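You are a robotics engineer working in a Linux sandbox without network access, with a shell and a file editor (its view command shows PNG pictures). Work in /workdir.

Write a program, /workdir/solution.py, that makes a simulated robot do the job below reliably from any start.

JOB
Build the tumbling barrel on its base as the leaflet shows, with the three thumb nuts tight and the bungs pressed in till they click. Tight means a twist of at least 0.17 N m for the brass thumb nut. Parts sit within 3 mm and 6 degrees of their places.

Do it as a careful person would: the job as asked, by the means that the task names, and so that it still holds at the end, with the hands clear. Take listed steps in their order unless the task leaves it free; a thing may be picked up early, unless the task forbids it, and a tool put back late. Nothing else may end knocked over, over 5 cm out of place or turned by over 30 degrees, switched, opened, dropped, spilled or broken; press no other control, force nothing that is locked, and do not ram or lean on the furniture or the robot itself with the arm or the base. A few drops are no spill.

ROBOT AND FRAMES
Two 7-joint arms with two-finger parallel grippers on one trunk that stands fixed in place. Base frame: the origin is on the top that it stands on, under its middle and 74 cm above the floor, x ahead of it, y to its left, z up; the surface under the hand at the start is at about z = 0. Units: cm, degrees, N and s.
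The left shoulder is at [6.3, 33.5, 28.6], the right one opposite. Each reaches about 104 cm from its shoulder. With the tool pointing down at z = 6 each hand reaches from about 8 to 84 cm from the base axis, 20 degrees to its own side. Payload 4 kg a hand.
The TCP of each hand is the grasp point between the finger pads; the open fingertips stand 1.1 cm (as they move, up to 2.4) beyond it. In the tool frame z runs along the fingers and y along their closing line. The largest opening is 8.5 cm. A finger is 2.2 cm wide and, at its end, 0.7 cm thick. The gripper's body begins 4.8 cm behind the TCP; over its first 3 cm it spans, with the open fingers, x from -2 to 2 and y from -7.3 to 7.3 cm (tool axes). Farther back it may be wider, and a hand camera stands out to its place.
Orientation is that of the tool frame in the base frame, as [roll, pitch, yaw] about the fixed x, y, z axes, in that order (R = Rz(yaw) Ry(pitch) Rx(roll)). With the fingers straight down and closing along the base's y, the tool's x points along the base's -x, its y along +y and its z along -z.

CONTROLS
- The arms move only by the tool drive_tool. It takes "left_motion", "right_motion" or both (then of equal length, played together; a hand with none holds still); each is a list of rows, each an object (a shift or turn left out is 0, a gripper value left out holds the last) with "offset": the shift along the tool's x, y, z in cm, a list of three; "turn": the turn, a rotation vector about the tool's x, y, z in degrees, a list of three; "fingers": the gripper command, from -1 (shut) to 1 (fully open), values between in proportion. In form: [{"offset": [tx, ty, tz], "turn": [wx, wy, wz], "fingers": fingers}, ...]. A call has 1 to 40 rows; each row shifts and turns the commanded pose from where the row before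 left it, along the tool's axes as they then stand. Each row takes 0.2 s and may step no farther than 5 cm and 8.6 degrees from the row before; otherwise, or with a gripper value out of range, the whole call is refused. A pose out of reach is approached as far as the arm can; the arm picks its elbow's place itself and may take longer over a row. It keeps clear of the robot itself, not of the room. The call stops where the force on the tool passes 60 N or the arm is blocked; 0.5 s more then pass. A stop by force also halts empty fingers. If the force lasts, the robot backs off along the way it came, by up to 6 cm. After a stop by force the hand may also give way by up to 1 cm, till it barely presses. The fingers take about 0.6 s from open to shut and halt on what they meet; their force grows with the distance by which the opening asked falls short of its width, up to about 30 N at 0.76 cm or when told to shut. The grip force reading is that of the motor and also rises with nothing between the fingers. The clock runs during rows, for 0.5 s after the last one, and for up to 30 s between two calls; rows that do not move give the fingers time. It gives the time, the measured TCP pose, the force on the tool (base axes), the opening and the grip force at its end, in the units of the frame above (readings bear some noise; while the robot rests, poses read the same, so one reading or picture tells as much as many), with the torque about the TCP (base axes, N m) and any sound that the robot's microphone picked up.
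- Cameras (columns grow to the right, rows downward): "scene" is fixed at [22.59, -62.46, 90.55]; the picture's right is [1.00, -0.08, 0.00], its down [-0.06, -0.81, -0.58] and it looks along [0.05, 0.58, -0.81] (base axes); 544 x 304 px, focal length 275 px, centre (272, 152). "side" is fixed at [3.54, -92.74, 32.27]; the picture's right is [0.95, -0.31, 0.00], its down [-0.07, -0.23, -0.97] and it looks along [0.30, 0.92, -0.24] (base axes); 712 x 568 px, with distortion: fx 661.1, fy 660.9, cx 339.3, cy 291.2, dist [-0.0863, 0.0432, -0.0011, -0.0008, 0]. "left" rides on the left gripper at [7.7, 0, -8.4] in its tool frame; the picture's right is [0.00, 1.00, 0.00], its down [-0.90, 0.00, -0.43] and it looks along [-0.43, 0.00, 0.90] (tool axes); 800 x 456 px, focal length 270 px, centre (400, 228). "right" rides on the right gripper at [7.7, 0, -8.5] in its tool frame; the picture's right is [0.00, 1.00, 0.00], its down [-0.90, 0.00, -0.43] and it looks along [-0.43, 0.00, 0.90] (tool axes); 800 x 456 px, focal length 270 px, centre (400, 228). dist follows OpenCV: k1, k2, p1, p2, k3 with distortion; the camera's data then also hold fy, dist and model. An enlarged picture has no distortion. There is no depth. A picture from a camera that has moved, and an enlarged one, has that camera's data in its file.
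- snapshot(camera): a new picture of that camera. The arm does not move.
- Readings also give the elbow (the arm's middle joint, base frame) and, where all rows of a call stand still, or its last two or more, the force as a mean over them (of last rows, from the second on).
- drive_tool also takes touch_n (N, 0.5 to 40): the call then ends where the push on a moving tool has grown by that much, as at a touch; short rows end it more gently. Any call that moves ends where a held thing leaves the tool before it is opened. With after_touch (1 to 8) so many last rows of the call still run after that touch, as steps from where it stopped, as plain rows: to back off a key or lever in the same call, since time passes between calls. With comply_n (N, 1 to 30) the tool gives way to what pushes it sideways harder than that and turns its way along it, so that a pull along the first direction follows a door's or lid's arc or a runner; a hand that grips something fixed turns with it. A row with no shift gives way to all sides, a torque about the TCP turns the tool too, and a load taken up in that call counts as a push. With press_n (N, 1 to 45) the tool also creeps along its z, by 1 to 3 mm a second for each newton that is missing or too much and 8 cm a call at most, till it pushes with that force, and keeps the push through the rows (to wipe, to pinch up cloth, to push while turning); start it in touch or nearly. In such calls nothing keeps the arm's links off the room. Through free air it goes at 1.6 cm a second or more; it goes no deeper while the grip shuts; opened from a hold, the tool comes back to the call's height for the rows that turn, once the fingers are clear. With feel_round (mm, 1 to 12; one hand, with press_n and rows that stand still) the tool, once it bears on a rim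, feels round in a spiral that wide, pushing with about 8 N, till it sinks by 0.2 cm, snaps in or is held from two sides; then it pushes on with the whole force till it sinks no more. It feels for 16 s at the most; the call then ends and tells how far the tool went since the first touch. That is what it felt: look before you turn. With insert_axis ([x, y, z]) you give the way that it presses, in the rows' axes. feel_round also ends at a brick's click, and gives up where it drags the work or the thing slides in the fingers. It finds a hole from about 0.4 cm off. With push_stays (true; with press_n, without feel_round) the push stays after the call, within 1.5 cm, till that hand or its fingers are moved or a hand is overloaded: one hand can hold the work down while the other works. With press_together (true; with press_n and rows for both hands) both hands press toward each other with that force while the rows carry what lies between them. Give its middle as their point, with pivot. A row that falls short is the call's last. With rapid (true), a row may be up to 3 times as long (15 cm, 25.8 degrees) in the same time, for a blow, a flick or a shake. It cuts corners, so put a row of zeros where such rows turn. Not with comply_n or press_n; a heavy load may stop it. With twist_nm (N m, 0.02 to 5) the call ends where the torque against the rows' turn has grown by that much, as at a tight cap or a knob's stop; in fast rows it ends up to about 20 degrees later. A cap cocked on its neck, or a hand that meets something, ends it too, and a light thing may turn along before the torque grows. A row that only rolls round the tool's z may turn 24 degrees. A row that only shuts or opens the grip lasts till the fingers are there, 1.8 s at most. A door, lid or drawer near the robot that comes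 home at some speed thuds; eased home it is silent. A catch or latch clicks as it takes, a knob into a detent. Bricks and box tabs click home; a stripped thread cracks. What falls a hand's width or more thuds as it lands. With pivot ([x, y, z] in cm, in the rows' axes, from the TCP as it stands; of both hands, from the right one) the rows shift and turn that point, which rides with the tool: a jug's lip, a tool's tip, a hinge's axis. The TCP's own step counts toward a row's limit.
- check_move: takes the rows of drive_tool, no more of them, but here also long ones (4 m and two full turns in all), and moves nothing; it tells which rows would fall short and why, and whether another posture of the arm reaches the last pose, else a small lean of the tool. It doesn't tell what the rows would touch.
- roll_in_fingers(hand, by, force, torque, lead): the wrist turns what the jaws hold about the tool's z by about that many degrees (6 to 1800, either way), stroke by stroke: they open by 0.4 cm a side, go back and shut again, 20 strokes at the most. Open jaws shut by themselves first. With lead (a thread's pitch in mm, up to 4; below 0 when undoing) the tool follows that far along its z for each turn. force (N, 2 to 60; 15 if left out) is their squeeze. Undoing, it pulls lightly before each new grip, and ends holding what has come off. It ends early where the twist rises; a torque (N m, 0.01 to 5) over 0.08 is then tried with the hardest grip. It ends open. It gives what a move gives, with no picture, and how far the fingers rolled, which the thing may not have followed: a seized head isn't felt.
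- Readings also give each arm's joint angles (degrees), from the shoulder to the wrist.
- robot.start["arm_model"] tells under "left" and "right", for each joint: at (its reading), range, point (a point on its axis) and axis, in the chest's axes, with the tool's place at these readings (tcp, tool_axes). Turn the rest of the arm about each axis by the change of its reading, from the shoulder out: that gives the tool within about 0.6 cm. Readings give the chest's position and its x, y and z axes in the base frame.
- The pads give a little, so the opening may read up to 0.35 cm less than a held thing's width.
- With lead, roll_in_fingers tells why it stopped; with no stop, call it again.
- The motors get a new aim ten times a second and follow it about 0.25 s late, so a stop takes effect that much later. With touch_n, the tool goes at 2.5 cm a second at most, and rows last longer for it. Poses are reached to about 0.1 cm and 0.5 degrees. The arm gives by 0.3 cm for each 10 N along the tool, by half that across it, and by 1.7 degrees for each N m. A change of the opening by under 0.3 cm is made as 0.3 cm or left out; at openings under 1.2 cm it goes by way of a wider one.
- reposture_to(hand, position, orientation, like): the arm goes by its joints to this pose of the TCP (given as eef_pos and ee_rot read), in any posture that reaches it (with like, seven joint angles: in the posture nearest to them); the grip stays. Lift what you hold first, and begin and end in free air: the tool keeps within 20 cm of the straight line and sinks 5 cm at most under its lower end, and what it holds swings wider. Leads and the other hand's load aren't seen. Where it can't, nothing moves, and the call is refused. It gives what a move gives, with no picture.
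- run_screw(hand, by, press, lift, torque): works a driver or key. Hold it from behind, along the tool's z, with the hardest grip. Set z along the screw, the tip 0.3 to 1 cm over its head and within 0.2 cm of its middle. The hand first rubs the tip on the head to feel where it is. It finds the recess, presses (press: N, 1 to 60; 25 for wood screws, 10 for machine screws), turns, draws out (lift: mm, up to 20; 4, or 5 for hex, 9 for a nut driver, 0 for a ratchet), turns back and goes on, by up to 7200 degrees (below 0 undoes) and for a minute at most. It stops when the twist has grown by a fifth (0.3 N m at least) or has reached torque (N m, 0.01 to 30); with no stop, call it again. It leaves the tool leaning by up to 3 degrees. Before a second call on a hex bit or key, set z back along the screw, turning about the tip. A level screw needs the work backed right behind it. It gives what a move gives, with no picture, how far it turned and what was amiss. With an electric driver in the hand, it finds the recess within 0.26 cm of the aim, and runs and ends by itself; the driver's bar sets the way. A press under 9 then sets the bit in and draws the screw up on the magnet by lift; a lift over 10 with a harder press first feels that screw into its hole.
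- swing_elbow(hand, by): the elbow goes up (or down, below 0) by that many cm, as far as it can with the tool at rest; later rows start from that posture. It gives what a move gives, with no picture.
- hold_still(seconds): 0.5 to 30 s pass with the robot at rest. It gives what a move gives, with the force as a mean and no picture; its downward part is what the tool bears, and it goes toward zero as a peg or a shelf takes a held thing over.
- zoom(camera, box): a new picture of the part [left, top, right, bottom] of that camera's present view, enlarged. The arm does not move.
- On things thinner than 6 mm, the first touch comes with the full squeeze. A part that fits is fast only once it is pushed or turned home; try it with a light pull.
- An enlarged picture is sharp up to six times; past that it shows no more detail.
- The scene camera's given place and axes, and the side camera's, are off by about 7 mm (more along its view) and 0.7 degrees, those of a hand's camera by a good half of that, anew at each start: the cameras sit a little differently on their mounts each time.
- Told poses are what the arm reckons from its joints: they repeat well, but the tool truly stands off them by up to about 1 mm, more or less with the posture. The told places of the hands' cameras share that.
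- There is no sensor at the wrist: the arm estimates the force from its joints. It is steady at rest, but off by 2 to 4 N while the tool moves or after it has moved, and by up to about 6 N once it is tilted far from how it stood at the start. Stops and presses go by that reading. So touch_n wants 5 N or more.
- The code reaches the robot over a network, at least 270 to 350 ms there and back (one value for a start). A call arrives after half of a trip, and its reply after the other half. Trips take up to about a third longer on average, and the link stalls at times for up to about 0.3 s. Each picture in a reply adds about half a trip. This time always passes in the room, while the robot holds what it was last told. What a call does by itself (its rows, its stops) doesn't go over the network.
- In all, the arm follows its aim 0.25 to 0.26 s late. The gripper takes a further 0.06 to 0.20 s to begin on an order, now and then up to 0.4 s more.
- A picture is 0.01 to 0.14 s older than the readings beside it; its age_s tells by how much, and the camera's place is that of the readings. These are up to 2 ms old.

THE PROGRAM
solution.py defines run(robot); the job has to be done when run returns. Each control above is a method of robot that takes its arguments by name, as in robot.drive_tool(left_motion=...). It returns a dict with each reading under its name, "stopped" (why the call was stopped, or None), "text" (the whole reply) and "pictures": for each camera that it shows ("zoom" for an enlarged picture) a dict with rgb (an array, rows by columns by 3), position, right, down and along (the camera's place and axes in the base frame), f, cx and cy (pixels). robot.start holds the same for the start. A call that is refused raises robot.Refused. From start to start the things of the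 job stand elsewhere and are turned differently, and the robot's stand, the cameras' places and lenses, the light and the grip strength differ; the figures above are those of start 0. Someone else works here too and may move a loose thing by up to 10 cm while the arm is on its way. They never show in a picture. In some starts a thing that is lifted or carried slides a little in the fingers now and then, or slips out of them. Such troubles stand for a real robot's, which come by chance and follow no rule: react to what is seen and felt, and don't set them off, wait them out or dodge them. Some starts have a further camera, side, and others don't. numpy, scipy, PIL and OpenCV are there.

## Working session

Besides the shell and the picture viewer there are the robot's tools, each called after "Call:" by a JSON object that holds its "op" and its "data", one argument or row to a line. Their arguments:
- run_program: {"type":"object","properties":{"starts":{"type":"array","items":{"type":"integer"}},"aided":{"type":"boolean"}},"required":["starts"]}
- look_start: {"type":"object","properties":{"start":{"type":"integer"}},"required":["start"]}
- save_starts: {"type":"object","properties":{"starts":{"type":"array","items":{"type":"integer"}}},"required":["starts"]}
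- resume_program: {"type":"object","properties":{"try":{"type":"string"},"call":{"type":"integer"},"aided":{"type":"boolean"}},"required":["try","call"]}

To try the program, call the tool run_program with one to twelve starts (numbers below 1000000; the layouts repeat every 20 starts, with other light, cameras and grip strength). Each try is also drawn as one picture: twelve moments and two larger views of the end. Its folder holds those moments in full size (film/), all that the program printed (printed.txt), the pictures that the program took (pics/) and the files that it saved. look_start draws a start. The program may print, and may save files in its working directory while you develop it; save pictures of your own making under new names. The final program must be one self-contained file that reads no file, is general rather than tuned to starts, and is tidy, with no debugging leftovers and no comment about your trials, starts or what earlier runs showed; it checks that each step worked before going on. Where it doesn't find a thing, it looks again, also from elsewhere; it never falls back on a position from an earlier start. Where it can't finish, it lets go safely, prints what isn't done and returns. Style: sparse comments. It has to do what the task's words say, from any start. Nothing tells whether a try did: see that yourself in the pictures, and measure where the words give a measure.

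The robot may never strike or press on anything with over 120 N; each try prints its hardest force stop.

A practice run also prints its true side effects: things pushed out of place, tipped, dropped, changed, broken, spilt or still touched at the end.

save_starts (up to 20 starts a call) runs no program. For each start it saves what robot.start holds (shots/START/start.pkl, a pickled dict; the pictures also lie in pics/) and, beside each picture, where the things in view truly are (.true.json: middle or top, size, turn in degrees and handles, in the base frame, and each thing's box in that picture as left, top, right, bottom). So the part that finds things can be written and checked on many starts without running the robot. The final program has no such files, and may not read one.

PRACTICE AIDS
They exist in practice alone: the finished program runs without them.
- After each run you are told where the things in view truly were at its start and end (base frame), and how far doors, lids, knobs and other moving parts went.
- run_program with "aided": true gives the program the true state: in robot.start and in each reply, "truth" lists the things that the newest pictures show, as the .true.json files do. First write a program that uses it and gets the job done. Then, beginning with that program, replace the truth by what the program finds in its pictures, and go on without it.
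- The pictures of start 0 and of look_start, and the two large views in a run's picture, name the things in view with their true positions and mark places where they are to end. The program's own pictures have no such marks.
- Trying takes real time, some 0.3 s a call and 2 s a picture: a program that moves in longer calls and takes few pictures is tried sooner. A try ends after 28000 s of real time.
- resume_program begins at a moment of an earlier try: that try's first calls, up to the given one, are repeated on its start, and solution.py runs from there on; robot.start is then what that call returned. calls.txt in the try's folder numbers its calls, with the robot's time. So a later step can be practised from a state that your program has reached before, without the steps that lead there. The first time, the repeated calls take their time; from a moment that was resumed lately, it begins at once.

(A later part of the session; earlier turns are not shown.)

```bash
cd /workdir && cat dev/src/c_shapes.py
```

```text
# ---------------------------------------------------------------- shapes

def polygon(apothem, sides=36, first=0.0, at=(0, 0, 0)):
    reach = apothem / np.cos(np.pi / sides)
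    return np.array([at + reach * unit(first + 360 * (i + 0.5) / sides) for i in range(sides)])[:, :2]


def oblong(x0, x1, y0, y1):
    return [(x0, y0), (x1, y0), (x1, y1), (x0, y1)]


def edge(a, b, face, other, sharp=True):
    """Samples of an edge: point, direction, the normals of both faces, and whether it shows face-on too."""
    a, b = np.array(a, float), np.array(b, float)
    count = 8 if sharp else int(norm(b - a)) + 2
    return [np.r_[a + (b - a) * (i + 0.5) / count, (b - a) / norm(b - a), face, other, sharp] for i in range(count)]


def ring(radius, z, face=UP, at=(0, 0, 0), upright=True):
    return [np.r_[at + radius * unit(angle) + z * UP, unit(angle + 90), face, unit(angle) if upright else face, True]
            for angle in np.arange(0, 360, 15 if radius < 3 else 5)]


def hole(radius, z, at=(0, 0, 0), face=UP):
    return ring(radius, z, face, at, upright=False)


def wall(a, b):
    """Where a black wall of the base, facing to the right of a-b, meets the bright floor."""
    face = np.cross(b - a, UP) / norm(b - a)
    return edge(a + 0.8 * UP, b + 0.8 * UP, face, face) + edge(a + 2.2 * UP, b + 2.2 * UP, face, UP, False) * 2


class Solid:
    """An upright convex prism."""

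    def __init__(self, outline, low, high):
        self.outline, self.high = np.array(outline, float), high
        sides = np.roll(self.outline, -1, 0) - self.outline
        normals = sides[:, ::-1] * [1, -1] / norm(sides)[:, None]
        self.normals = np.r_[np.c_[normals, np.zeros(len(normals))], [UP, -UP]]
        self.depths = np.r_[np.sum(normals * self.outline, 1), high, -low]
        self.corners = np.array([[*corner, z] for z in (low, high) for corner in self.outline])

    def beyond(self, points):
        return points @ self.normals.T - self.depths

    def edges(self):
        (low, high), faces, found = np.split(self.corners, 2), self.normals[:-2], []
        for i in range(len(faces)):
            found += edge(low[i], high[i], faces[i - 1], faces[i], len(faces) < 9)
            if len(faces) < 9:
                found += edge(low[i - 1], low[i], faces[i - 1], -UP) + edge(high[i - 1], high[i], faces[i - 1], UP)
        return found


class Cylinder(Solid):
    def __init__(self, radius, low, high, at=(0, 0, 0)):
        super().__init__(polygon(radius, at=at), low, high)
        self.rims = ring(radius, low, -UP, at) + ring(radius, high, UP, at)

    def edges(self):
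        return super().edges() + self.rims


class Kind:
    """A sort of thing, standing on its origin.

    To mount a part, the fingertips take it at the height level, where it is width wide. It meets its seat entry above
    its place. holds are the yaws and widths at which a fallen one can be pinched, and stations the heights.
    hues bounds its red-green and green-blue against the bench's."""

    def __init__(self, name, solids, width=0.0, level=0.0, entry=1.4, symmetry=360, yaws=(0,), holds=None, stations=None,
                 hues=None, marks=(), plain=False):
        self.name, self.solids, self.width, self.level, self.entry = name, solids, width, level, entry
        self.turns, self.yaws, self.hues, self.holds = range(0, 360, symmetry), yaws, hues, holds or {0: width}
        self.corners = np.concatenate([solid.corners for solid in solids])
        self.height, self.radius = self.corners[:, 2].max(), norm(self.corners[:, :2]).max()
        self.stations, self.long = stations or np.linspace(1.3, self.height - 1.3, 5), self.height > 9
        self.edges = np.array([*marks, *([] if plain else sum((solid.edges() for solid in solids), []))])

    def grasp(self, yaw, pitch):
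        cos, sin, _ = unit(pitch)
        return shift(z=self.level + cos + 0.8 * abs(sin)) @ down(yaw, pitch) @ shift(z=1 - tip(self.width))

    def righted(self, G, width):
        """The hand's pose on a part after it has shut at the pose G; thin parts turn their faces to the pads."""
        if width > 1:
            return G
        swing = Rotation.align_vectors([[0, np.sign(G[1, 1]), 0]], [G[:3, 1]])[0].as_rotvec(degrees=True)
        return placed(apply(G, 1.4 * UP) * [1, 0, 1], turn(swing) @ G) @ shift(z=-1.4)

    def rests(self, G):
        """The cost and the pose of each way, the easiest first, in which a hand at the pose G on a part can put it down.
        A squat part rights itself from a small lean; one held by its ends stays on its side."""
        rolls = (0,) if self is PLATE else (0, 180, 90, -90) if self.long else (0, 13, -13, 26, -26, 90, -90)
        rests, found = [(roll, ry(roll) @ rz(90 - heading(G[:, 1]))) for roll in rolls], []
        for roll, rest in rests if abs(G[2, 1]) < 0.7 else [(90, down(0) @ placed([0, 0, 0], G).T)]:
            if (pitch := 180 - lean(rest @ G)) < 80:
                found.append(((abs(roll) % 180 / 18) ** 2 + (pitch / 38) ** 2, raised(rest, -apply(rest, self.corners)[:, 2].min())))
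        return sorted(found, key=lambda way: way[0])


@lru_cache(256)
def shadow(kind, pose):
    """A box round a thing, and the planes that bound each of its solids together with the room under it."""
    T, hulls = np.reshape(pose, (4, 4)), []
    for solid in kind.solids:
        normals = solid.normals @ T[:3, :3].T
        depths, upper = solid.depths + normals @ T[:3, 3], normals[:, 2] > 0.02
        rim = Solid(cv2.convexHull(np.float32(apply(T, solid.corners)[:, :2].round(2)))[:, 0], 0, 0)
        hulls.append((np.r_[normals[upper], rim.normals[:-2]], np.r_[depths[upper], rim.depths[:-2]]))
    corners = apply(T, kind.corners)
    return (corners.min(0) - [3, 3, np.inf], corners.max(0) + 3), hulls


class Thing:
    def __init__(self, kind, T):
        self.kind, self.T, self.doubted = kind, T, False

    def at(self, height=0.5):
        return apply(self.T, height * self.kind.height * UP)

    def corners(self):
        return apply(self.T, self.kind.corners)

    def square_up(self):
        """Of the poses that look the same, takes the handiest."""
        if self.kind.long and lean(self.T) > 90:
            self.T = self.T @ shift(z=self.kind.height) @ ry(180)
        if len(self.kind.turns) > 6:
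            self.T = placed(self.T[:3, 3], along(self.T[:3, 2]))

    def is_prone(self):
        """A stave on its wide face: the pads slide off its bevels unless they reach below them."""
        return self.kind is STAVE and self.T[2, 1] < -0.7

    def is_at(self, T):
        return (norm(self.at() - Thing(self.kind, T).at()) < 0.45
                and any(norm(rotation(inverse(T @ rz(a)) @ self.T)) < 10 for a in self.kind.turns))

    def distance(self, points):
        """From the points to the thing, counting all that lies under it as solid."""
        (low, high), hulls = shadow(self.kind, tuple(self.T.ravel()))
        points = np.asarray(points)
        points = points[np.all((points > low) & (points < high), 1)]
        return min((points @ normals.T - depths).max(1).min(initial=3.0) for normals, depths in hulls) if len(points) else 3.0

    def holds(self, points):
        local = apply(inverse(self.T), points)
        return np.any([solid.beyond(local).max(1) < 0 for solid in self.kind.solids], 0)

    def cuts(self, eye, points):
        """The share of each line from the eye to a point that lies before the thing."""
        local, shares = apply(inverse(self.T), np.r_[[eye], points]), np.ones(len(points))
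        for solid in self.kind.solids:
            depths = solid.beyond(local) + 0.02
            start, end = depths[0], depths[1:]
            open_ = ~((start > 0) & (end > 0)).any(1)
            crossing = start / (start - end[open_] + 1e-12)
            into, out = np.where(start > 0, crossing, 0).max(1), np.where(end[open_] > 0, crossing, 1).min(1)
            shares[open_] = np.minimum(shares[open_], np.where(into < out, into, 1))
        return shares

    def hides(self, eye, points):
        return self.cuts(eye, points) < 1


def base_kind():
    solids, marks = [Cylinder(9.7, 0, 0.8), Solid(polygon(1.13, 6, 30), 0.8, 2.2)], ring(9.7, 0.8)
    for angle in range(0, 360, 60):
        out, side = unit(angle), unit(angle + 90)
        solids.append(Solid([(r * out + s * r * side / 3 ** 0.5)[:2] for r, s in ((4.77, -1), (6.5, -1), (6.5, 1), (4.77, 1))], 0.8, 2.2))
        marks += wall(6.5 * out - 3.5 * side, 6.5 * out + 3.5 * side) + wall(4.77 * out + 1.9 * side, 4.77 * out - 1.9 * side)
    for angle in THIRDS:
        out, side = -unit(angle), 0.58 * unit(angle - 90)
        solids += [Solid([(r * out + s * side)[:2] for r, s in ((1, -1), (5.2, -1), (5.2, 1), (1, 1))], 0.8, 2.2),
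                   Cylinder(0.6, 0.8, 12.4, -8.5 * out)]
        marks += wall(1.6 * out - side, 4.6 * out - side) + wall(4.6 * out + side, 1.6 * out + side)
        marks += hole(0.22, 12.4, -8.5 * out)[::3]
    return Kind('base', solids, symmetry=120, marks=marks, plain=True)


def leaflet_lines():
    """The rim of the sloping leaflet and the rules between its rows; y is up."""
    up, face, side = unit(60), unit(150), UP
    lines = [(s * up + z * side, s * up + (z + 14) * side) for s in (0.5, 9.8, 18.8, 31) for z in (-21, -7, 7)]
    lines += [(s * up + z * side, (s + 7.5) * up + z * side) for s in (1, 8.5, 16, 23.5) for z in (-21, 21)]
    return sum((edge(a, b, face, face) for a, b in lines), [])


def pad_lines(side):
    """The rim of a pad of the open gripper, in the tool frame."""
    rim = [(-0.96, 0, -3.5), (-0.96, 0, -0.6), (-0.78, 0, -0.18), (-0.36, 0, 0), (0.64, 0, 0), (1.12, 0, -0.25), (1.12, 0.7, -0.25)]
    rim, face = (np.array(rim) + [0, 4.26, tip(WIDE) - 0.05]) * [1, side, 1], [0, -side, 0]
    return sum((edge(a, b, face, face)[::1 if norm(b - a) > 0.65 else 3] for a, b in zip(rim, rim[1:])), [])


THIRDS = (90, 210, 330)
GREY, BLUE, WOOD = ((-0.6, -0.75), (-0.04, -0.09)), ((-3, -3), (-0.15, -0.44)), ((-0.14, -0.2), (0.15, 0.2))
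AXLE = Kind('axle', [Solid(polygon(0.8, 6, 30), 0.15, 13.85), Solid(polygon(0.65, 6, 30), 0, 14)], 1.6, 8.5, symmetry=60,
            holds={0: 1.6, 30: 1.72}, hues=GREY)
VANE = Kind('vane', [Solid(oblong(-2, 2, -0.25, 0.25), 0.03, 9.8)], 0.5, 6.0, symmetry=180, holds={0: 0.5, 90: 4.0}, hues=BLUE)
STAVE = Kind('stave', [Solid([(-2.94, -0.4), (2.94, -0.4), (3.4, 0.4), (-3.4, 0.4)], 0, 10)], 0.8, 8.5, yaws=(0, 180),
             holds={0: 0.8, 90: 6.7, 180: 0.8, 270: 6.7}, hues=WOOD)
TUBE = Kind('tube', [Cylinder(0.7, 0.03, 10)], 1.4, 5.2, 11.6, 15, hues=GREY)
PLATE = Kind('plate', [Solid(polygon(6.45, 6), 0, 0.8), Cylinder(9.7, 0.8, 1.6), Cylinder(1.7, 1.6, 3.8)],
             3.4, 1.75, 4.8, 120, range(90, 210, 15), dict.fromkeys(range(0, 120, 30), 3.4), [3.0], ((-2, -0.3), (-0.33, 0.3)),
             sum((hole(0.45, 1.6, 8.5 * unit(angle)) + hole(1.05, 1.6, 3.6 * unit(angle)) for angle in THIRDS), []))
NUT = Kind('nut', [Cylinder(0.7, 0, 0.45), Cylinder(1.25, 0.45, 1.5)], 2.5, 0.5, 0.8, 15, stations=[0.95, 1.35],
           hues=((-0.25, 0.3), (0.2, 3)), marks=hole(0.4, 1.5) + hole(0.4, 0, face=-UP))
BUNG = Kind('bung', [Cylinder(0.88, 0, 0.2), Cylinder(1.05, 0.2, 0.7), Cylinder(1.34, 0.7, 0.97), Cylinder(0.78, 0.97, 2.36)],
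            1.6, 1.18, 0.7, 15, holds={0: 2.7}, stations=[0.9, 1.35], hues=((0.22, 0), (2, 3)))
BASE = base_kind()
ROD = Kind('rod', [Cylinder(0.3, 9, 12.3), Cylinder(0.22, 12.3, 12.4)])
LEAFLET = Kind('leaflet', [Solid([(0, 0), (19.5, 0), (15.6, 27)], -21, 21)], plain=True, marks=leaflet_lines())
STRIP = Kind('strip', [Solid(oblong(8.7, 13, -38.7, -12), 0, 0.4)], plain=True)
WALL = Kind('wall', [Solid(oblong(37.8, 60, -130, 130), 0, 90)], plain=True)
NEXT_BENCH = Kind('next bench', [Solid(oblong(-22, 38, -30, 30), 0, 14), Solid(oblong(13, 38, -24, 24), 0, 28)], plain=True)
PADS = Kind('pads', [Solid(oblong(-1, 1, -5, 5), -9, -8)], plain=True, marks=pad_lines(1) + pad_lines(-1))
COLUMN = Kind('column', [Cylinder(4.8, 0, 36)])
BENCH = (-41, -59), (37, 47)

# Where the parts stand in the rack, and where they go on the base.
STOCK = ([(AXLE, shift(7.5, 9.5, 0.6) @ rz(90))] + [(VANE, shift(x, 9.5, 0.6) @ rz(90)) for x in (-1, -5.5, -10)]
         + [(STAVE, shift(x, 0, 0.6) @ rz(-90)) for x in (10, 6, 2, -2, -6, -10)]
         + [(TUBE, shift(x, 16.4, 0.6)) for x in (7, 0, -7)])
STEPS = [(AXLE, [shift(z=0.8)]),
         (VANE, [rz(angle) @ shift(3.24, 0, 0.8) for angle in (30, 150, 270)]),
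         (STAVE, [rz(angle - 90) @ shift(0, 5.6, 0.8) for angle in (0, 60, 120)]),
         (STAVE, [rz(angle - 90) @ shift(0, 5.6, 0.8) for angle in (180, 240, 300)]),
         (TUBE, [rz(angle) @ shift(8.5, 0, 0.8) for angle in THIRDS]),
         (PLATE, [shift(z=10.0)]),
         (NUT, [rz(angle) @ shift(8.5, 0, 11.6) for angle in THIRDS]),
         (BUNG, [rz(angle) @ shift(3.6, 0, 10.9) for angle in THIRDS])]


def holder(kind, T):
    x, y = abs(kind.corners[:, :2]).max(0) + 0.48
    return Solid(apply(T, np.c_[oblong(-x, x, -y, y), np.zeros(4)])[:, :2], 0.6, 2.1)


RACK = Kind('rack', [Solid(oblong(-12.7, 12.7, -4.8, 18.8), 0, 0.6)] + [holder(kind, T) for kind, T in STOCK])
STOCKED = Kind('stocked rack', RACK.solids + [Solid(apply(T, np.c_[kind.solids[0].outline, 0 * kind.solids[0].outline[:, 0]])[:, :2],
                                                    0.6, 0.6 + kind.height) for kind, T in STOCK], plain=True,
               marks=RACK.solids[0].edges() + [np.r_[apply(T, row[:3]), (row[3:12].reshape(3, 3) @ T[:3, :3].T).ravel(), row[12]]
                                               for kind, T in STOCK for row in kind.edges[::2] if row[2] > 2.2])
BASE_TOPS = np.r_[BASE.edges[BASE.edges[:, 2] == 2.2][::2], hole(9.7, 0.8)[::2]]
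RACK_TOPS = STOCKED.edges[abs(STOCKED.edges[:, 2] - 10.5) < 0.15]


def skin(x0, x1, y0, y1, zs, pitch=0.95):
    """Points round an oblong at each of the heights zs."""
    xs, ys = (np.linspace(a, b, int((b - a) / pitch) + 2) for a, b in ((x0, x1), (y0, y1)))
    return [(x, y, z) for x, y, z in product(xs, ys, zs) if x in (x0, x1) or y in (y0, y1) or len(zs) > 1 and z == zs[0]]


@lru_cache(64)
def hand_points(opening):
    """Points on the skin of the gripper, its camera and the wrist, in the tool frame; the fingers may yet close a little."""
    h, end, points = opening / 2, tip(max(opening - 1.2, 0)), []
    # Across a finger: z, half its breadth, its inner and its outer side.
    cuts = np.array([(-8.3, 1.95, 3, 6.4 + h / 4), (-6.4, 1.35, 3, 6.4 + h / 4), (end - 4.5, 1.35, h, h + 3.2),
                     (end - 2.7, 1.1, h, h + 1.35), (end - 0.7, 1.1, h, h + 1.35), (end - 0.4, 1.1, h, h + 0.7), (end, 0.75, h, h + 0.7)])
    for z in np.r_[cuts[-2:, 0], np.arange(end - 0.7, -8.3, -0.8)]:
        x, inner, outer = (np.interp(z, cuts[:, 0], column) for column in cuts.T[1:])
        points += skin(-x, x, inner, outer, [z]) + skin(-x, x, -outer, -inner, [z])
    for x0, x1, y, z0, z1 in ((-1.95, 1.95, 4, -4.8, -7.5), (-3.75, 3.75, 3.75, -7.5, -13), (-5.5, -3.75, 2.5, -8.3, -10),
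                              (3.75, 9.9, 1.4, -8, -12.5), (3, 7.9, 4.7, -14, -15)):
        points += skin(x0, x1, -y, y, np.arange(z0, z1, -0.95))
    points += [4.6 * unit(angle + 9 * z) - z * UP for z in range(13, 35) for angle in range(0, 360, 15 if z < 19 else 60)]
    return np.array(points, float)


def fingers(tool, opening):
    """Both fingers as things that hide part of a picture."""
    h = opening / 2 + 0.07 if opening > 0.3 else -0.1
    kind = Kind('finger', [Solid(oblong(h, h + 1.4, -2.5, tip(opening) + 0.1), -1.2, 1.2),
                           Solid([(h, -1.3), (h / 3 + 0.5, -7), (7 + h / 4, -7), (h + 3.4, -1.8), (h + 1.5, 0)], -1.9, 1.9)], plain=True)
    return [Thing(kind, tool @ rz(side) @ rx(90)) for side in (90, -90)]
```

```bash
cd /workdir && sed -n 1,440p dev/src/e_job.py
```

```text
# ---------------------------------------------------------------- the job

CARRY = 17.8
PITCHES = (0, 10, -10, 15, -15, 20, -20, 25, -25, 30, -30)
STILL = (0.35, 0.35, 0.03, 0.3, 0.3, 1.5)
SNUG = (0.5, 0.5, 0.4, 3, 3, 6)
NUDGES = [(0, 0), (0, 0), (0.12, 0), (-0.12, 0), (0, 0.12), (0, -0.12), (0.25, 0), (-0.25, 0)]


def tipping(edge):
    """The way of a fingertip that tips a stave up against an edge at x = 0. It can't stand on an edge lower than it is
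    thick, so there it is turned over."""
    arc = [apply(shift(-0.4 * unit(angle)[1]) @ ry(angle), [-9.75, 0, 0]) + 0.15 * unit(angle)[0] * UP
           for angle in range(0, 91 if edge > 0.7 else 106, 5)]
    return [(-12.2, 0, 0.15), (-9, 0, 0.15), *arc]


def behind(point, way, yaw, pitch):
    """The pose at which the shut fingers' tip, about to push along way, is at a point."""
    T = down(heading(way) + yaw, pitch)
    points = apply(T, hand_points(0.0))
    tips = points[points[:, 2] < points[:, 2].min() + 0.5]
    front = tips.mean(0) + way * ((tips - tips.mean(0)) @ way).max()
    return shift(*(point - front)[:2], max(point[2], 0.12) - tips[:, 2].min()) @ T


def circle(point, radius):
    return np.array([point + radius * unit(angle) for angle in range(0, 360, 30)])


class Job:
    def __init__(self, robot):
        self.arms = [Arm(robot, 'right'), Arm(robot, 'left')]
        self.arm, self.able = self.arms[0], []
        self.columns = [Thing(COLUMN, raised(shift(*point), 0)) for point in (UP, *(arm.shoulder for arm in self.arms))]
        self.fixed, self.built, self.loose = self.columns, [], []
        self.ignored, self.failed, self.offset = (), [], np.zeros(2)

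    @property
    def things(self):
        return [thing for thing in self.fixed + self.built + self.loose if thing not in self.ignored]

    @property
    def roof(self):
        """The plate, once it is mounted."""
        return next((part for part in self.built if part.kind is PLATE), None)

    @contextmanager
    def without(self, *things):
        """For plans made as if these things were gone."""
        self.ignored = things
        yield
        self.ignored = ()

    def missing(self, kind):
        return sum(len(places) for other, places in STEPS if other is kind) - sum(thing.kind is kind for thing in self.things)

    def filled(self, kind, place):
        return any(part.kind is kind and apart(part.T, self.base.T @ place) < 1 for part in self.built)

    # ------------------------------------------------------------ moving

    def clearance(self, points, skip=None):
        return min(thing.distance(points) for thing in self.things if thing is not skip)

    def cost(self, arm, T, opening, part=None, lift=0.0, least=0.05, limit=np.inf):
        """How awkward and how tight it is to bring the hand down to T from lift above it; infinite over the limit."""
        points = apply(T, hand_points(opening))
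        if points[:, 2].min() < 0.03:
            return np.inf
        strain = max(arm.strain(T), arm.strain(shift(z=lift) @ T))
        if strain >= limit or part and part.distance(points) < 0.03:
            return np.inf
        clear = self.clearance(points, part)
        tried = sum(np.linalg.norm((T - other) * [3, 3, 3, 1]) < 1 for other in self.failed)
        cramped = 3 * sum(3 - column.distance(points) for column in self.columns)
        return strain + cramped + 2 * max(0, 1.2 - clear) + 30 * max(0, -clear) + 3 * tried if clear > least else np.inf

    def squeeze(self, arm, T, opening, part, lift, limit):
        """The cost of a pinch at which the fingers may brush other things or reach in under the plate."""
        points = apply(T, hand_points(opening))
        if self.roof and self.roof.distance(points[points[:, 2] > 6]) < 0.3:
            return np.inf
        with self.without(self.roof):
            cost = self.cost(arm, T, opening, part, lift, -0.3, limit)
        return cost if cost == np.inf else max(cost, self.cost(arm, self.beside(shift(z=2.5) @ T, opening), opening, part, lift, -0.3))

    def beside(self, T, opening):
        """The pose, drawn out from under the plate if the hand is there."""
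        points = apply(T, hand_points(opening))
        if not self.roof or T[2, 3] > 9 or self.roof.distance(points) > 0:
            return T
        out = unit(heading(T[:3, 3] - self.base.at()))
        return next(shift(*run * out) @ T for run in range(1, 60) if self.roof.distance(points + run * out) > 1.2)

    def route(self, T, opening=0.0):
        """The lowest of the roomiest ways to above T and the step to go it at, or None."""
        arm = self.arm
        points, cramped = hand_points(max(arm.opening, opening)), arm.strain(arm.aim) == np.inf
        load = apply(arm.load.T, arm.load.kind.edges[::3, :3]) if arm.load else points[:0]
        spare = {thing: thing.distance(apply(raised(arm.aim, 30), np.r_[points, load])) - 0.1 for thing in self.things}
        least, best = 0.1, None
        for height, bulge in product(np.arange(min(arm.aim[2, 3], T[2, 3], 46), 48, 2), (0, -7, 7, -14, -24)):
            way = [arm.lowered(P, T[2, 3]) for P in arm.way(T, height, bulge)]
            easy = [arm.strain(P) < np.inf for P in way[1:]]
            if all(easy) or cramped and easy[-1] and easy == sorted(easy):
                path = np.array([np.r_[apply(P, points), apply(P, load) - 1.2 * UP] for P in way])
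                path = np.linspace(path[:-1], path[1:], 3).reshape(-1, 3)
                room = path[:, 2].min()
                for thing in self.things:
                    if room > least and (distance := thing.distance(path)) <= spare[thing]:
                        room = min(room, distance)
                if room > 1.8:
                    return way, 4.8
                if room > least:
                    least, best = 0.7 if room < 0.7 else 1.8, (way, 1.2)
        return best

    def move(self, T, opening=None):
        """Takes the hand to T; with a load, it stays above T at the height of the way."""
        beside = self.beside(T, opening or 0.0)
        way, step = self.route(beside, opening or 0.0) or (None, None)
        if not way:
            raise Setback('there is no clear way')
        self.arm.go(*way, *(way[-1:] if self.arm.load else [beside, T]), opening=opening, step=step)

    def rise(self):
        """Straight up and out of the work; there the arm may untwist."""
        arm = self.arm
        if arm.aim[2, 3] < 20:
            arm.drive([shift(z=2) @ arm.aim, self.beside(shift(z=2) @ arm.aim, arm.opening)], step=1)
            arm.drive([raised(arm.aim, 22)])
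        if arm.twisted() and not arm.load:
            arm.drive([raised(arm.aim, max(arm.aim[2, 3], 27))])
            arm.reposture()

    def park(self):
        self.move(self.arm.home)
        if self.arm.twisted():
            self.arm.reposture()

    def use(self, arm):
        if arm is not self.arm:
            self.park()
            self.arm = arm

    # ------------------------------------------------------------ finding things

    def survey(self, reach):
        for self.arm in self.arms:
            self.arm.go(raised(self.arm.aim, max(self.arm.aim[2, 3], 32)))
        self.park()
        views = []
        for arm in self.arms:
            self.use(arm)
            for azimuth in np.array([-35, 0, 40]) * np.sign(arm.shoulder[1]):
                self.move(shift(*(arm.shoulder + reach * unit(azimuth) + 13 * UP)) @ down(azimuth / 2, 8), 0.0)
                self.rise()
                views.append(arm.picture())
            met, base = next(sweep(BASE_TOPS, views, range(0, 120, 4)))
            also, rack = next(sweep(RACK_TOPS, views, range(0, 360, 3)))
            if met > 0.4 and also > 0.2:
                break
        else:
            raise Setback('the base and the rack are not to be seen')
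        self.base = Thing(BASE, max((base @ rz(angle) for angle in BASE.turns), key=lambda T: T[:, 1] @ rack[:, 1]))
        self.built = [self.base]
        self.furnish(rack)
        self.able = [arm for arm in self.arms if apart(self.base.T, shift(*arm.shoulder)) < 74 and self.calibrate(arm)]
        self.furnish(self.measure_rack())
        guesses = [(shift(y=y) @ self.leaflet.T, (2, 3, 0.05, 0.2, 0.5, 5), 0) for y in (-4, 0, 4)]
        self.leaflet.T, _ = best_fit(LEAFLET, guesses, views, [], placed(self.leaflet.T[:3, 3], self.station))
        for view in views:
            if view.arm in self.able:
                self.notice(view)

    def furnish(self, rack):
        self.rack, self.station = Thing(RACK, rack), rack @ shift(y=-18)
        self.leaflet = Thing(LEAFLET, self.station @ shift(15.5, 1) @ rx(90))
        self.fixed = [*self.columns, self.rack, self.leaflet, Thing(STRIP, self.station), Thing(WALL, self.station),
                      *(Thing(NEXT_BENCH, self.station @ shift(y=y)) for y in (80, -100))]
        self.loose = [Thing(kind, rack @ T) for kind, T in STOCK]

    def calibrate(self, arm):
        self.use(arm)
        radial, views = self.base.T[:3, 3] - arm.shoulder, []
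        azimuth, radius = heading(radial), norm(radial[:2])
        above = shift(*(self.base.T[:3, 3] + 22 * UP + (np.clip(radius, 33, 60) - radius) * unit(azimuth)))
        rim = np.r_[circle(self.base.at(0), 10.5), circle(self.base.at(0), 12)]
        for wrist, aside in ((90, 6), (0, -9), (0, 9), (-90, -6), (-45, 0), (45, 0)):
            with suppress(Setback):
                self.move(above @ down(azimuth + wrist) @ shift(y=aside), WIDE)
                views.append(arm.picture(rim))
            if len(views) >= 4 and calibrate(arm, views, self.base, self.fixed + self.loose):
                arm.wood = np.median(np.concatenate([view.hues_at(rim[view.shows(rim, self.things)]) for view in views]), 0)
                return True
        return False

    def measure_rack(self):
        views, stocked = [], Thing(STOCKED, self.rack.T)
        for view in islice(self.look_round(apply(self.rack.T, [0, 7, 11]), stocked.corners(), 14), 5):
            views.append(view)
            if len(views) > 1:
                T, share = fit(stocked, views, (2, 2, 0.05, 0.1, 0.1, 4), pivot=stocked.T @ shift(y=7))
                if share > 0.45:
                    return T
        raise Setback('the rack is not to be made out')

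    def look_round(self, point, frame, distance):
        """Views of a point from ever new sides, the easiest first; frame is what they are to show."""
        stands, sides = [], []
        for arm, yaw, pitch, more in product(self.able, range(0, 360, 30), (0, -20, 20, -40, 40), (0, 7, 14)):
            T = shift(*point) @ down(yaw, pitch) @ shift(z=-distance - more)
            stands.append((arm.strain(T) + abs(pitch) / 12 + more / 4 + 5 * (arm is not self.arm), arm, T))
        for cost, arm, T in sorted(stands, key=lambda stand: stand[0]):
            eye = (T @ MOUNT)[:3, 3]
            side = (eye - point) / norm(eye - point)
            if (cost < np.inf and all(side @ other < 0.9 for other in sides) and self.cost(arm, T, WIDE, least=2) < np.inf
                    and not any(thing.hides(eye, np.array([point]))[0] for thing in self.things if thing.distance([point]) > 0)):
                with suppress(Setback):
                    self.use(arm)
                    self.move(T, WIDE)
                    sides.append(side)
                    yield arm.picture(frame)

    def sightings(self, kind, view):
        """Where patches of a kind's colour and size lie on the bench or on the barrel."""
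        others, points = [thing for thing in self.things if thing in self.built or thing.kind not in (PLATE, NUT, BUNG)], []
        for pixel, area in view.patches(kind):
            point = view.cast(pixel, 11.8 + kind.height / 2)
            if not self.roof or norm((point - self.base.at())[:2]) > 9.7:
                point = view.cast(pixel, 0.2 + kind.height / 2)
            seen, on_bench = apply(inverse(view.camera), point), apply(inverse(self.station), point)[:2]
            area *= seen[2] ** 3 / norm(seen) / view.f ** 2 / (np.pi * kind.radius ** 2)
            if (0.3 < area < 1.8 and np.all((on_bench > BENCH[0]) & (on_bench < BENCH[1]))
                    and view.shows(point[None], [thing for thing in others if thing.kind not in (RACK, BASE)])[0]):
                points.append(point)
        return points

    def notice(self, view, known=None):
        """Brings the list of the coloured parts up to date."""
        for kind in (PLATE, NUT, BUNG):
            points = self.sightings(kind, view)
            for part in [part for part in self.loose if part.kind is kind and part is not known]:
                others = [thing for thing in self.things if thing.kind is not kind]
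                if all(norm(point - part.at()) > kind.radius for point in points) and view.shows(part.corners()[::9], others).all():
                    self.loose.remove(part)
            for point in points:
                if all(norm(part.at() - point) > 1.6 * kind.radius for part in self.things if part.kind is kind):
                    self.loose.append(Thing(kind, shift(*(point - (0.2 + kind.height / 2) * UP))))

    def plausible(self, part, views):
        """Whether a part at this pose is clear of the bench and the known things, and shows its colour."""
        middle = part.kind.height / 2 * UP
        core = apply(part.T, np.concatenate([middle + (part.kind.corners - middle) * [0.9, 0.9, z] for z in (0.15, 0.5)]))
        # The flanks of upright metal mirror the bench.
        face = apply(part.T, part.kind.corners * [0.9, 0.9, 0] + 2 * middle) if part.kind.hues is GREY and lean(part.T) < 30 else core
        tinted = np.concatenate([view.tinted(part.kind, face[view.shows(face, self.things)]) for view in views])
        return (tinted.sum() > (0.15 if part.kind is NUT else 0.4) * len(tinted) + 3 and part.corners()[:, 2].min() > -0.5
                and not any(thing.holds(core).mean() > 0.2 for thing in self.things))

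    def likeliest(self, kind, found, views):
        """The best poses that a search finds in the views."""
        for view in views:
            view.sound(self.things)
        poses = (T for _, T in sorted(found, key=lambda find: -find[0]))
        return list(islice((T for T in poses if self.plausible(Thing(kind, T), views)), 6))

    def suspects(self, kind, views, near):
        """Long parts that the views seem to show, the likeliest first: lying, standing, or slid into a holder or a seat."""
        upright = [self.rack.T @ T for other, T in STOCK if other is kind]
        upright += [self.base.T @ T for other, places in STEPS if other is kind for T in places]
        upright += standing(kind, views, near) if kind.hues is GREY else []
        guesses = [(T, SNUG, 0) for T in self.likeliest(kind, pick_out(kind, views, near, self.things), views)]
        guesses += [(T, STILL, 0) for T in upright if self.plausible(Thing(kind, T), views)]
        found = []
        for T, share in ranked_fits(kind, guesses, views, self.things):
            known = [part.at() for part in found + self.things if part.kind is kind]
            if share > 0.4 and self.missing(kind) > 0 and all(norm(Thing(kind, T).at() - middle) > 1.6 for middle in known):
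                found.append(Thing(kind, T))
                self.loose.append(found[-1])
                yield found[-1]

    def search(self, kind, point):
        """Looks round a point for parts that aren't accounted for, and gives those it finds."""
        known, views = list(self.loose), []
        for view in islice(self.look_round(point, np.r_[circle(point * [1, 1, 0], 17), [point]], 20), 4):
            views.append(view)
            self.notice(view)
            if not kind.long and any(part.kind is kind and part not in known for part in self.loose):
                break
        new = [part for part in self.loose if part.kind is kind and part not in known]
        for part in islice(self.suspects(kind, views, point), 2) if kind.long and len(views) > 1 else new:
            if part in self.loose and self.examine(part):
                yield part

    def comb(self, kind, point):
        """Searches ever farther from a point while parts of a kind are missing."""
        cells = [apply(self.station, [x, y, 4]) for x, y in product((-24, 0, 24), (-48, -24, 0, 22, 40))]
        cells += [*circle(self.base.at(0.2), 13)[1::4]]
        for cell in [point, *sorted(cells, key=lambda cell: norm(cell - point))]:
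            if self.missing(kind) > 0:
                yield from self.search(kind, cell)

    def examine(self, part):
        """Finds how a loose part lies from close views; False if it isn't there."""
        kind, views = part.kind, []
        self.loose.remove(part)
        around = np.r_[part.corners(), circle(part.at(), kind.radius + 2)]
        top = np.r_[part.at()[:2], around[:, 2].max() - 1]
        for view in islice(self.look_round(top, around, 8 + max(kind.radius, kind.height / 2)), 4):
            views.append(view)
            for guesses in self.guesses(part, views) if len(views) > 1 else ():
                T, share = best_fit(kind, guesses, views, self.things)
                if share > 0.6 - 0.03 * len(views) and self.plausible(Thing(kind, T), views):
                    part.T, part.doubted = T, False
                    part.square_up()
                    self.loose.append(part)
                    self.notice(self.arm.picture(), part)
                    return True
        return False

    def guesses(self, part, views):
        """Lists of poses that a part may have, the likelier list first."""
        kind, half, same = part.kind, shift(z=-part.kind.height / 2), [(part.T, SNUG, 0.02)]
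        if kind.long:
            yield same + [(T @ rz(yaw), (1.2, 1.2, 0.5, 6, 6, 15), 0.05)
                          for T, yaw in product((part.T, shift(z=-part.corners()[:, 2].min()) @ part.T), kind.yaws)]
            return
        point = crossing(kind, views, part.at())
        if point is None:
            return
        if kind is PLATE:
            yield same + [(shift(*point[:2]) @ rz(yaw), (1.5, 1.5, 0.05, 0.3, 0.3, 12), 0) for yaw in range(0, 120, 20)]
            poses = self.likeliest(kind, scatter(kind, [point], views), views)
            yield [(T @ rz(yaw), (0.7, 0.7, 0.7, 5, 5, 22), 0) for T, yaw in product(poses, (0, 40, 80))]
            return
        yield same + [(shift(*point) @ rx(flip) @ half, (0.45, 0.45, 0.5, tilt, tilt, 0.1), tilt / 400)
                      for flip, tilt in product((0, 180), (0.2, 22))]
        yield [(shift(*point) @ turn(tilt * unit(side)) @ half, (0.35, 0.35, 0.35, 14, 14, 0.1), 0)
               for tilt, side in product((20, 40, 62, 90, 112, 158), range(0, 360, 30))]

    def parts(self, kind, goal):
        """Loose parts of a kind, each known to be there: one that fell, then the listed ones, then any on the bench."""
        dropped, self.arm.dropped = self.arm.dropped, None
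        if dropped:
            yield from (part for part in self.comb(dropped.kind, np.r_[dropped.at()[:2], 4]) if part.kind is kind)

        def urgency(part):
            plan = self.plan(part, goal)
            return not part.doubted, not plan, plan and round(lean(plan[1]))

        for part in sorted((part for part in self.loose if part.kind is kind), key=urgency):
            if part in self.loose:
                if kind.long and not part.doubted or self.examine(part):
                    yield part
                else:
                    yield from self.comb(kind, part.at())
        yield from self.comb(kind, self.base.at())

    # ------------------------------------------------------------ taking parts

    def easiest_turn(self, arm, kind, G, goal, part=None):
        """The cost and the angle of the turn about the goal that best suits a hand at the pose G on the part."""
        best, seat = (np.inf, 0), apply(goal, [1.4 * UP])
        for angle in kind.turns:
            T = goal @ rz(angle) @ G
            extra = (kind is NUT) * abs(arm.polar(T)[3] - 80) / 20
            extra += 1.5 * any(other.hides((T @ MOUNT)[:3, 3], seat)[0] for other in self.built[1:] if kind is not PLATE)
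            best = min(best, (extra + self.cost(arm, T, kind.width + 0.6, part, CARRY - goal[2, 3], limit=best[0] - extra), angle))
        return best

    def plan(self, part, goal):
        """The easiest way to take an upright part to the goal: arm, its pose on the part, width and opening, or None."""
        kind, best, plan = part.kind, np.inf if lean(part.T) < 8 else 0, None
        for pitch, arm, yaw in product((0,) if kind in (NUT, BUNG) else PITCHES, self.able, kind.yaws):
            cost, G = abs(pitch) / 5 + 3.5 * (arm is not self.arm), kind.grasp(yaw, pitch)
            if cost < best:
                pick, angle = min((self.cost(arm, part.T @ rz(a) @ G, kind.width + 1.5, part, CARRY), a) for a in kind.turns)
                if cost + pick < best and (total := cost + pick + self.easiest_turn(arm, kind, G, goal, part)[0]) < best:
                    best, plan = total, (arm, rz(angle) @ G, kind.width, kind.width + 1.5)
        return plan

    def take(self, part, arm, G, width, opening, lift=2.5):
        """Grips a part with the hand at the pose G on it, and lifts it a little."""
        self.use(arm)
        self.failed.append(part.T @ G)
        part.doubted, tips = True, (part.T @ G @ shift(z=TIP))[2, 3]
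        self.move(shift(z=part.corners()[:, 2].max() + 2.5 - tips) @ part.T @ G, opening)
        free, others = True, [thing for thing in self.things if thing is not part]
        for left in range(3, -1, -1):
            view = arm.picture(part.corners())
            guesses = [(part.T, STILL, 0), (part.T, (0.3, 0.3, 0.03, 5, 5, 1.5), 0.2)]
            T, share = best_fit(part.kind, guesses, [view], others, shift(*part.T[:3, 3]))
            if share > 0.33:
                part.T = T
            elif not self.roof or self.roof.hides(view.eye, part.corners()).mean() < 0.5:
                raise Setback('it has moved')
            miss = inverse(view.tool) @ part.T @ G
            if norm(miss[:3, 3]) < (0.12 if free and left else 0.3):
                break
            if not (free and left):
                raise Setback('the fingers met something')
            free = arm.step(part.T @ G, view, touch_n=10)
        arm.grip(0.0)
        if not (BUNG.width if part.kind is BUNG else width) - 0.3 < arm.opening < width + 0.3:
            arm.grip(opening)
            raise Setback('the grip failed')
        self.loose.remove(part)
        arm.holds = [shift(x=miss[0, 3], z=miss[2, 3]) @ inverse(part.kind.righted(G, width))]
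        arm.load, start = Thing(part.kind, arm.holds[0]), arm.aim
        way = [shift(z=lift) @ start, self.beside(shift(z=lift) @ start, width)]
        if lift and not arm.pull(*way):
            arm.drive([start], step=0.5, touch_n=20)
            self.loose.append(self.let_go())
            raise Setback('it is stuck')
        self.failed.pop()

    def fetch(self, kind, place):
        """Takes a part so that it can go to its place, or brings one a step nearer to that."""
        goal, stuck = self.base.T @ place, None
        for part in self.parts(kind, goal):
            if part.is_at(goal) and kind not in (NUT, BUNG):
                self.loose.remove(part)
                return self.built.append(part)
            if plan := self.plan(part, goal):
                if kind in (NUT, BUNG) and apart(part.T, goal) < 0.7:
                    self.take(part, *plan, lift=0)
                    return self.fasten(place) and self.check(kind, place)
                return self.take(part, *plan)
            if self.restage(part, goal) or part.is_prone() and self.tip_up(part):
                return None
            stuck = stuck or part
            if norm((part.at() - self.base.at())[:2]) < 13:
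                break
        if not stuck:
            raise Trouble(f'no {kind.name} is to be found')
        near = sorted((part for part in self.loose if part is not stuck and apart(part.T, stuck.T) < 25),
```

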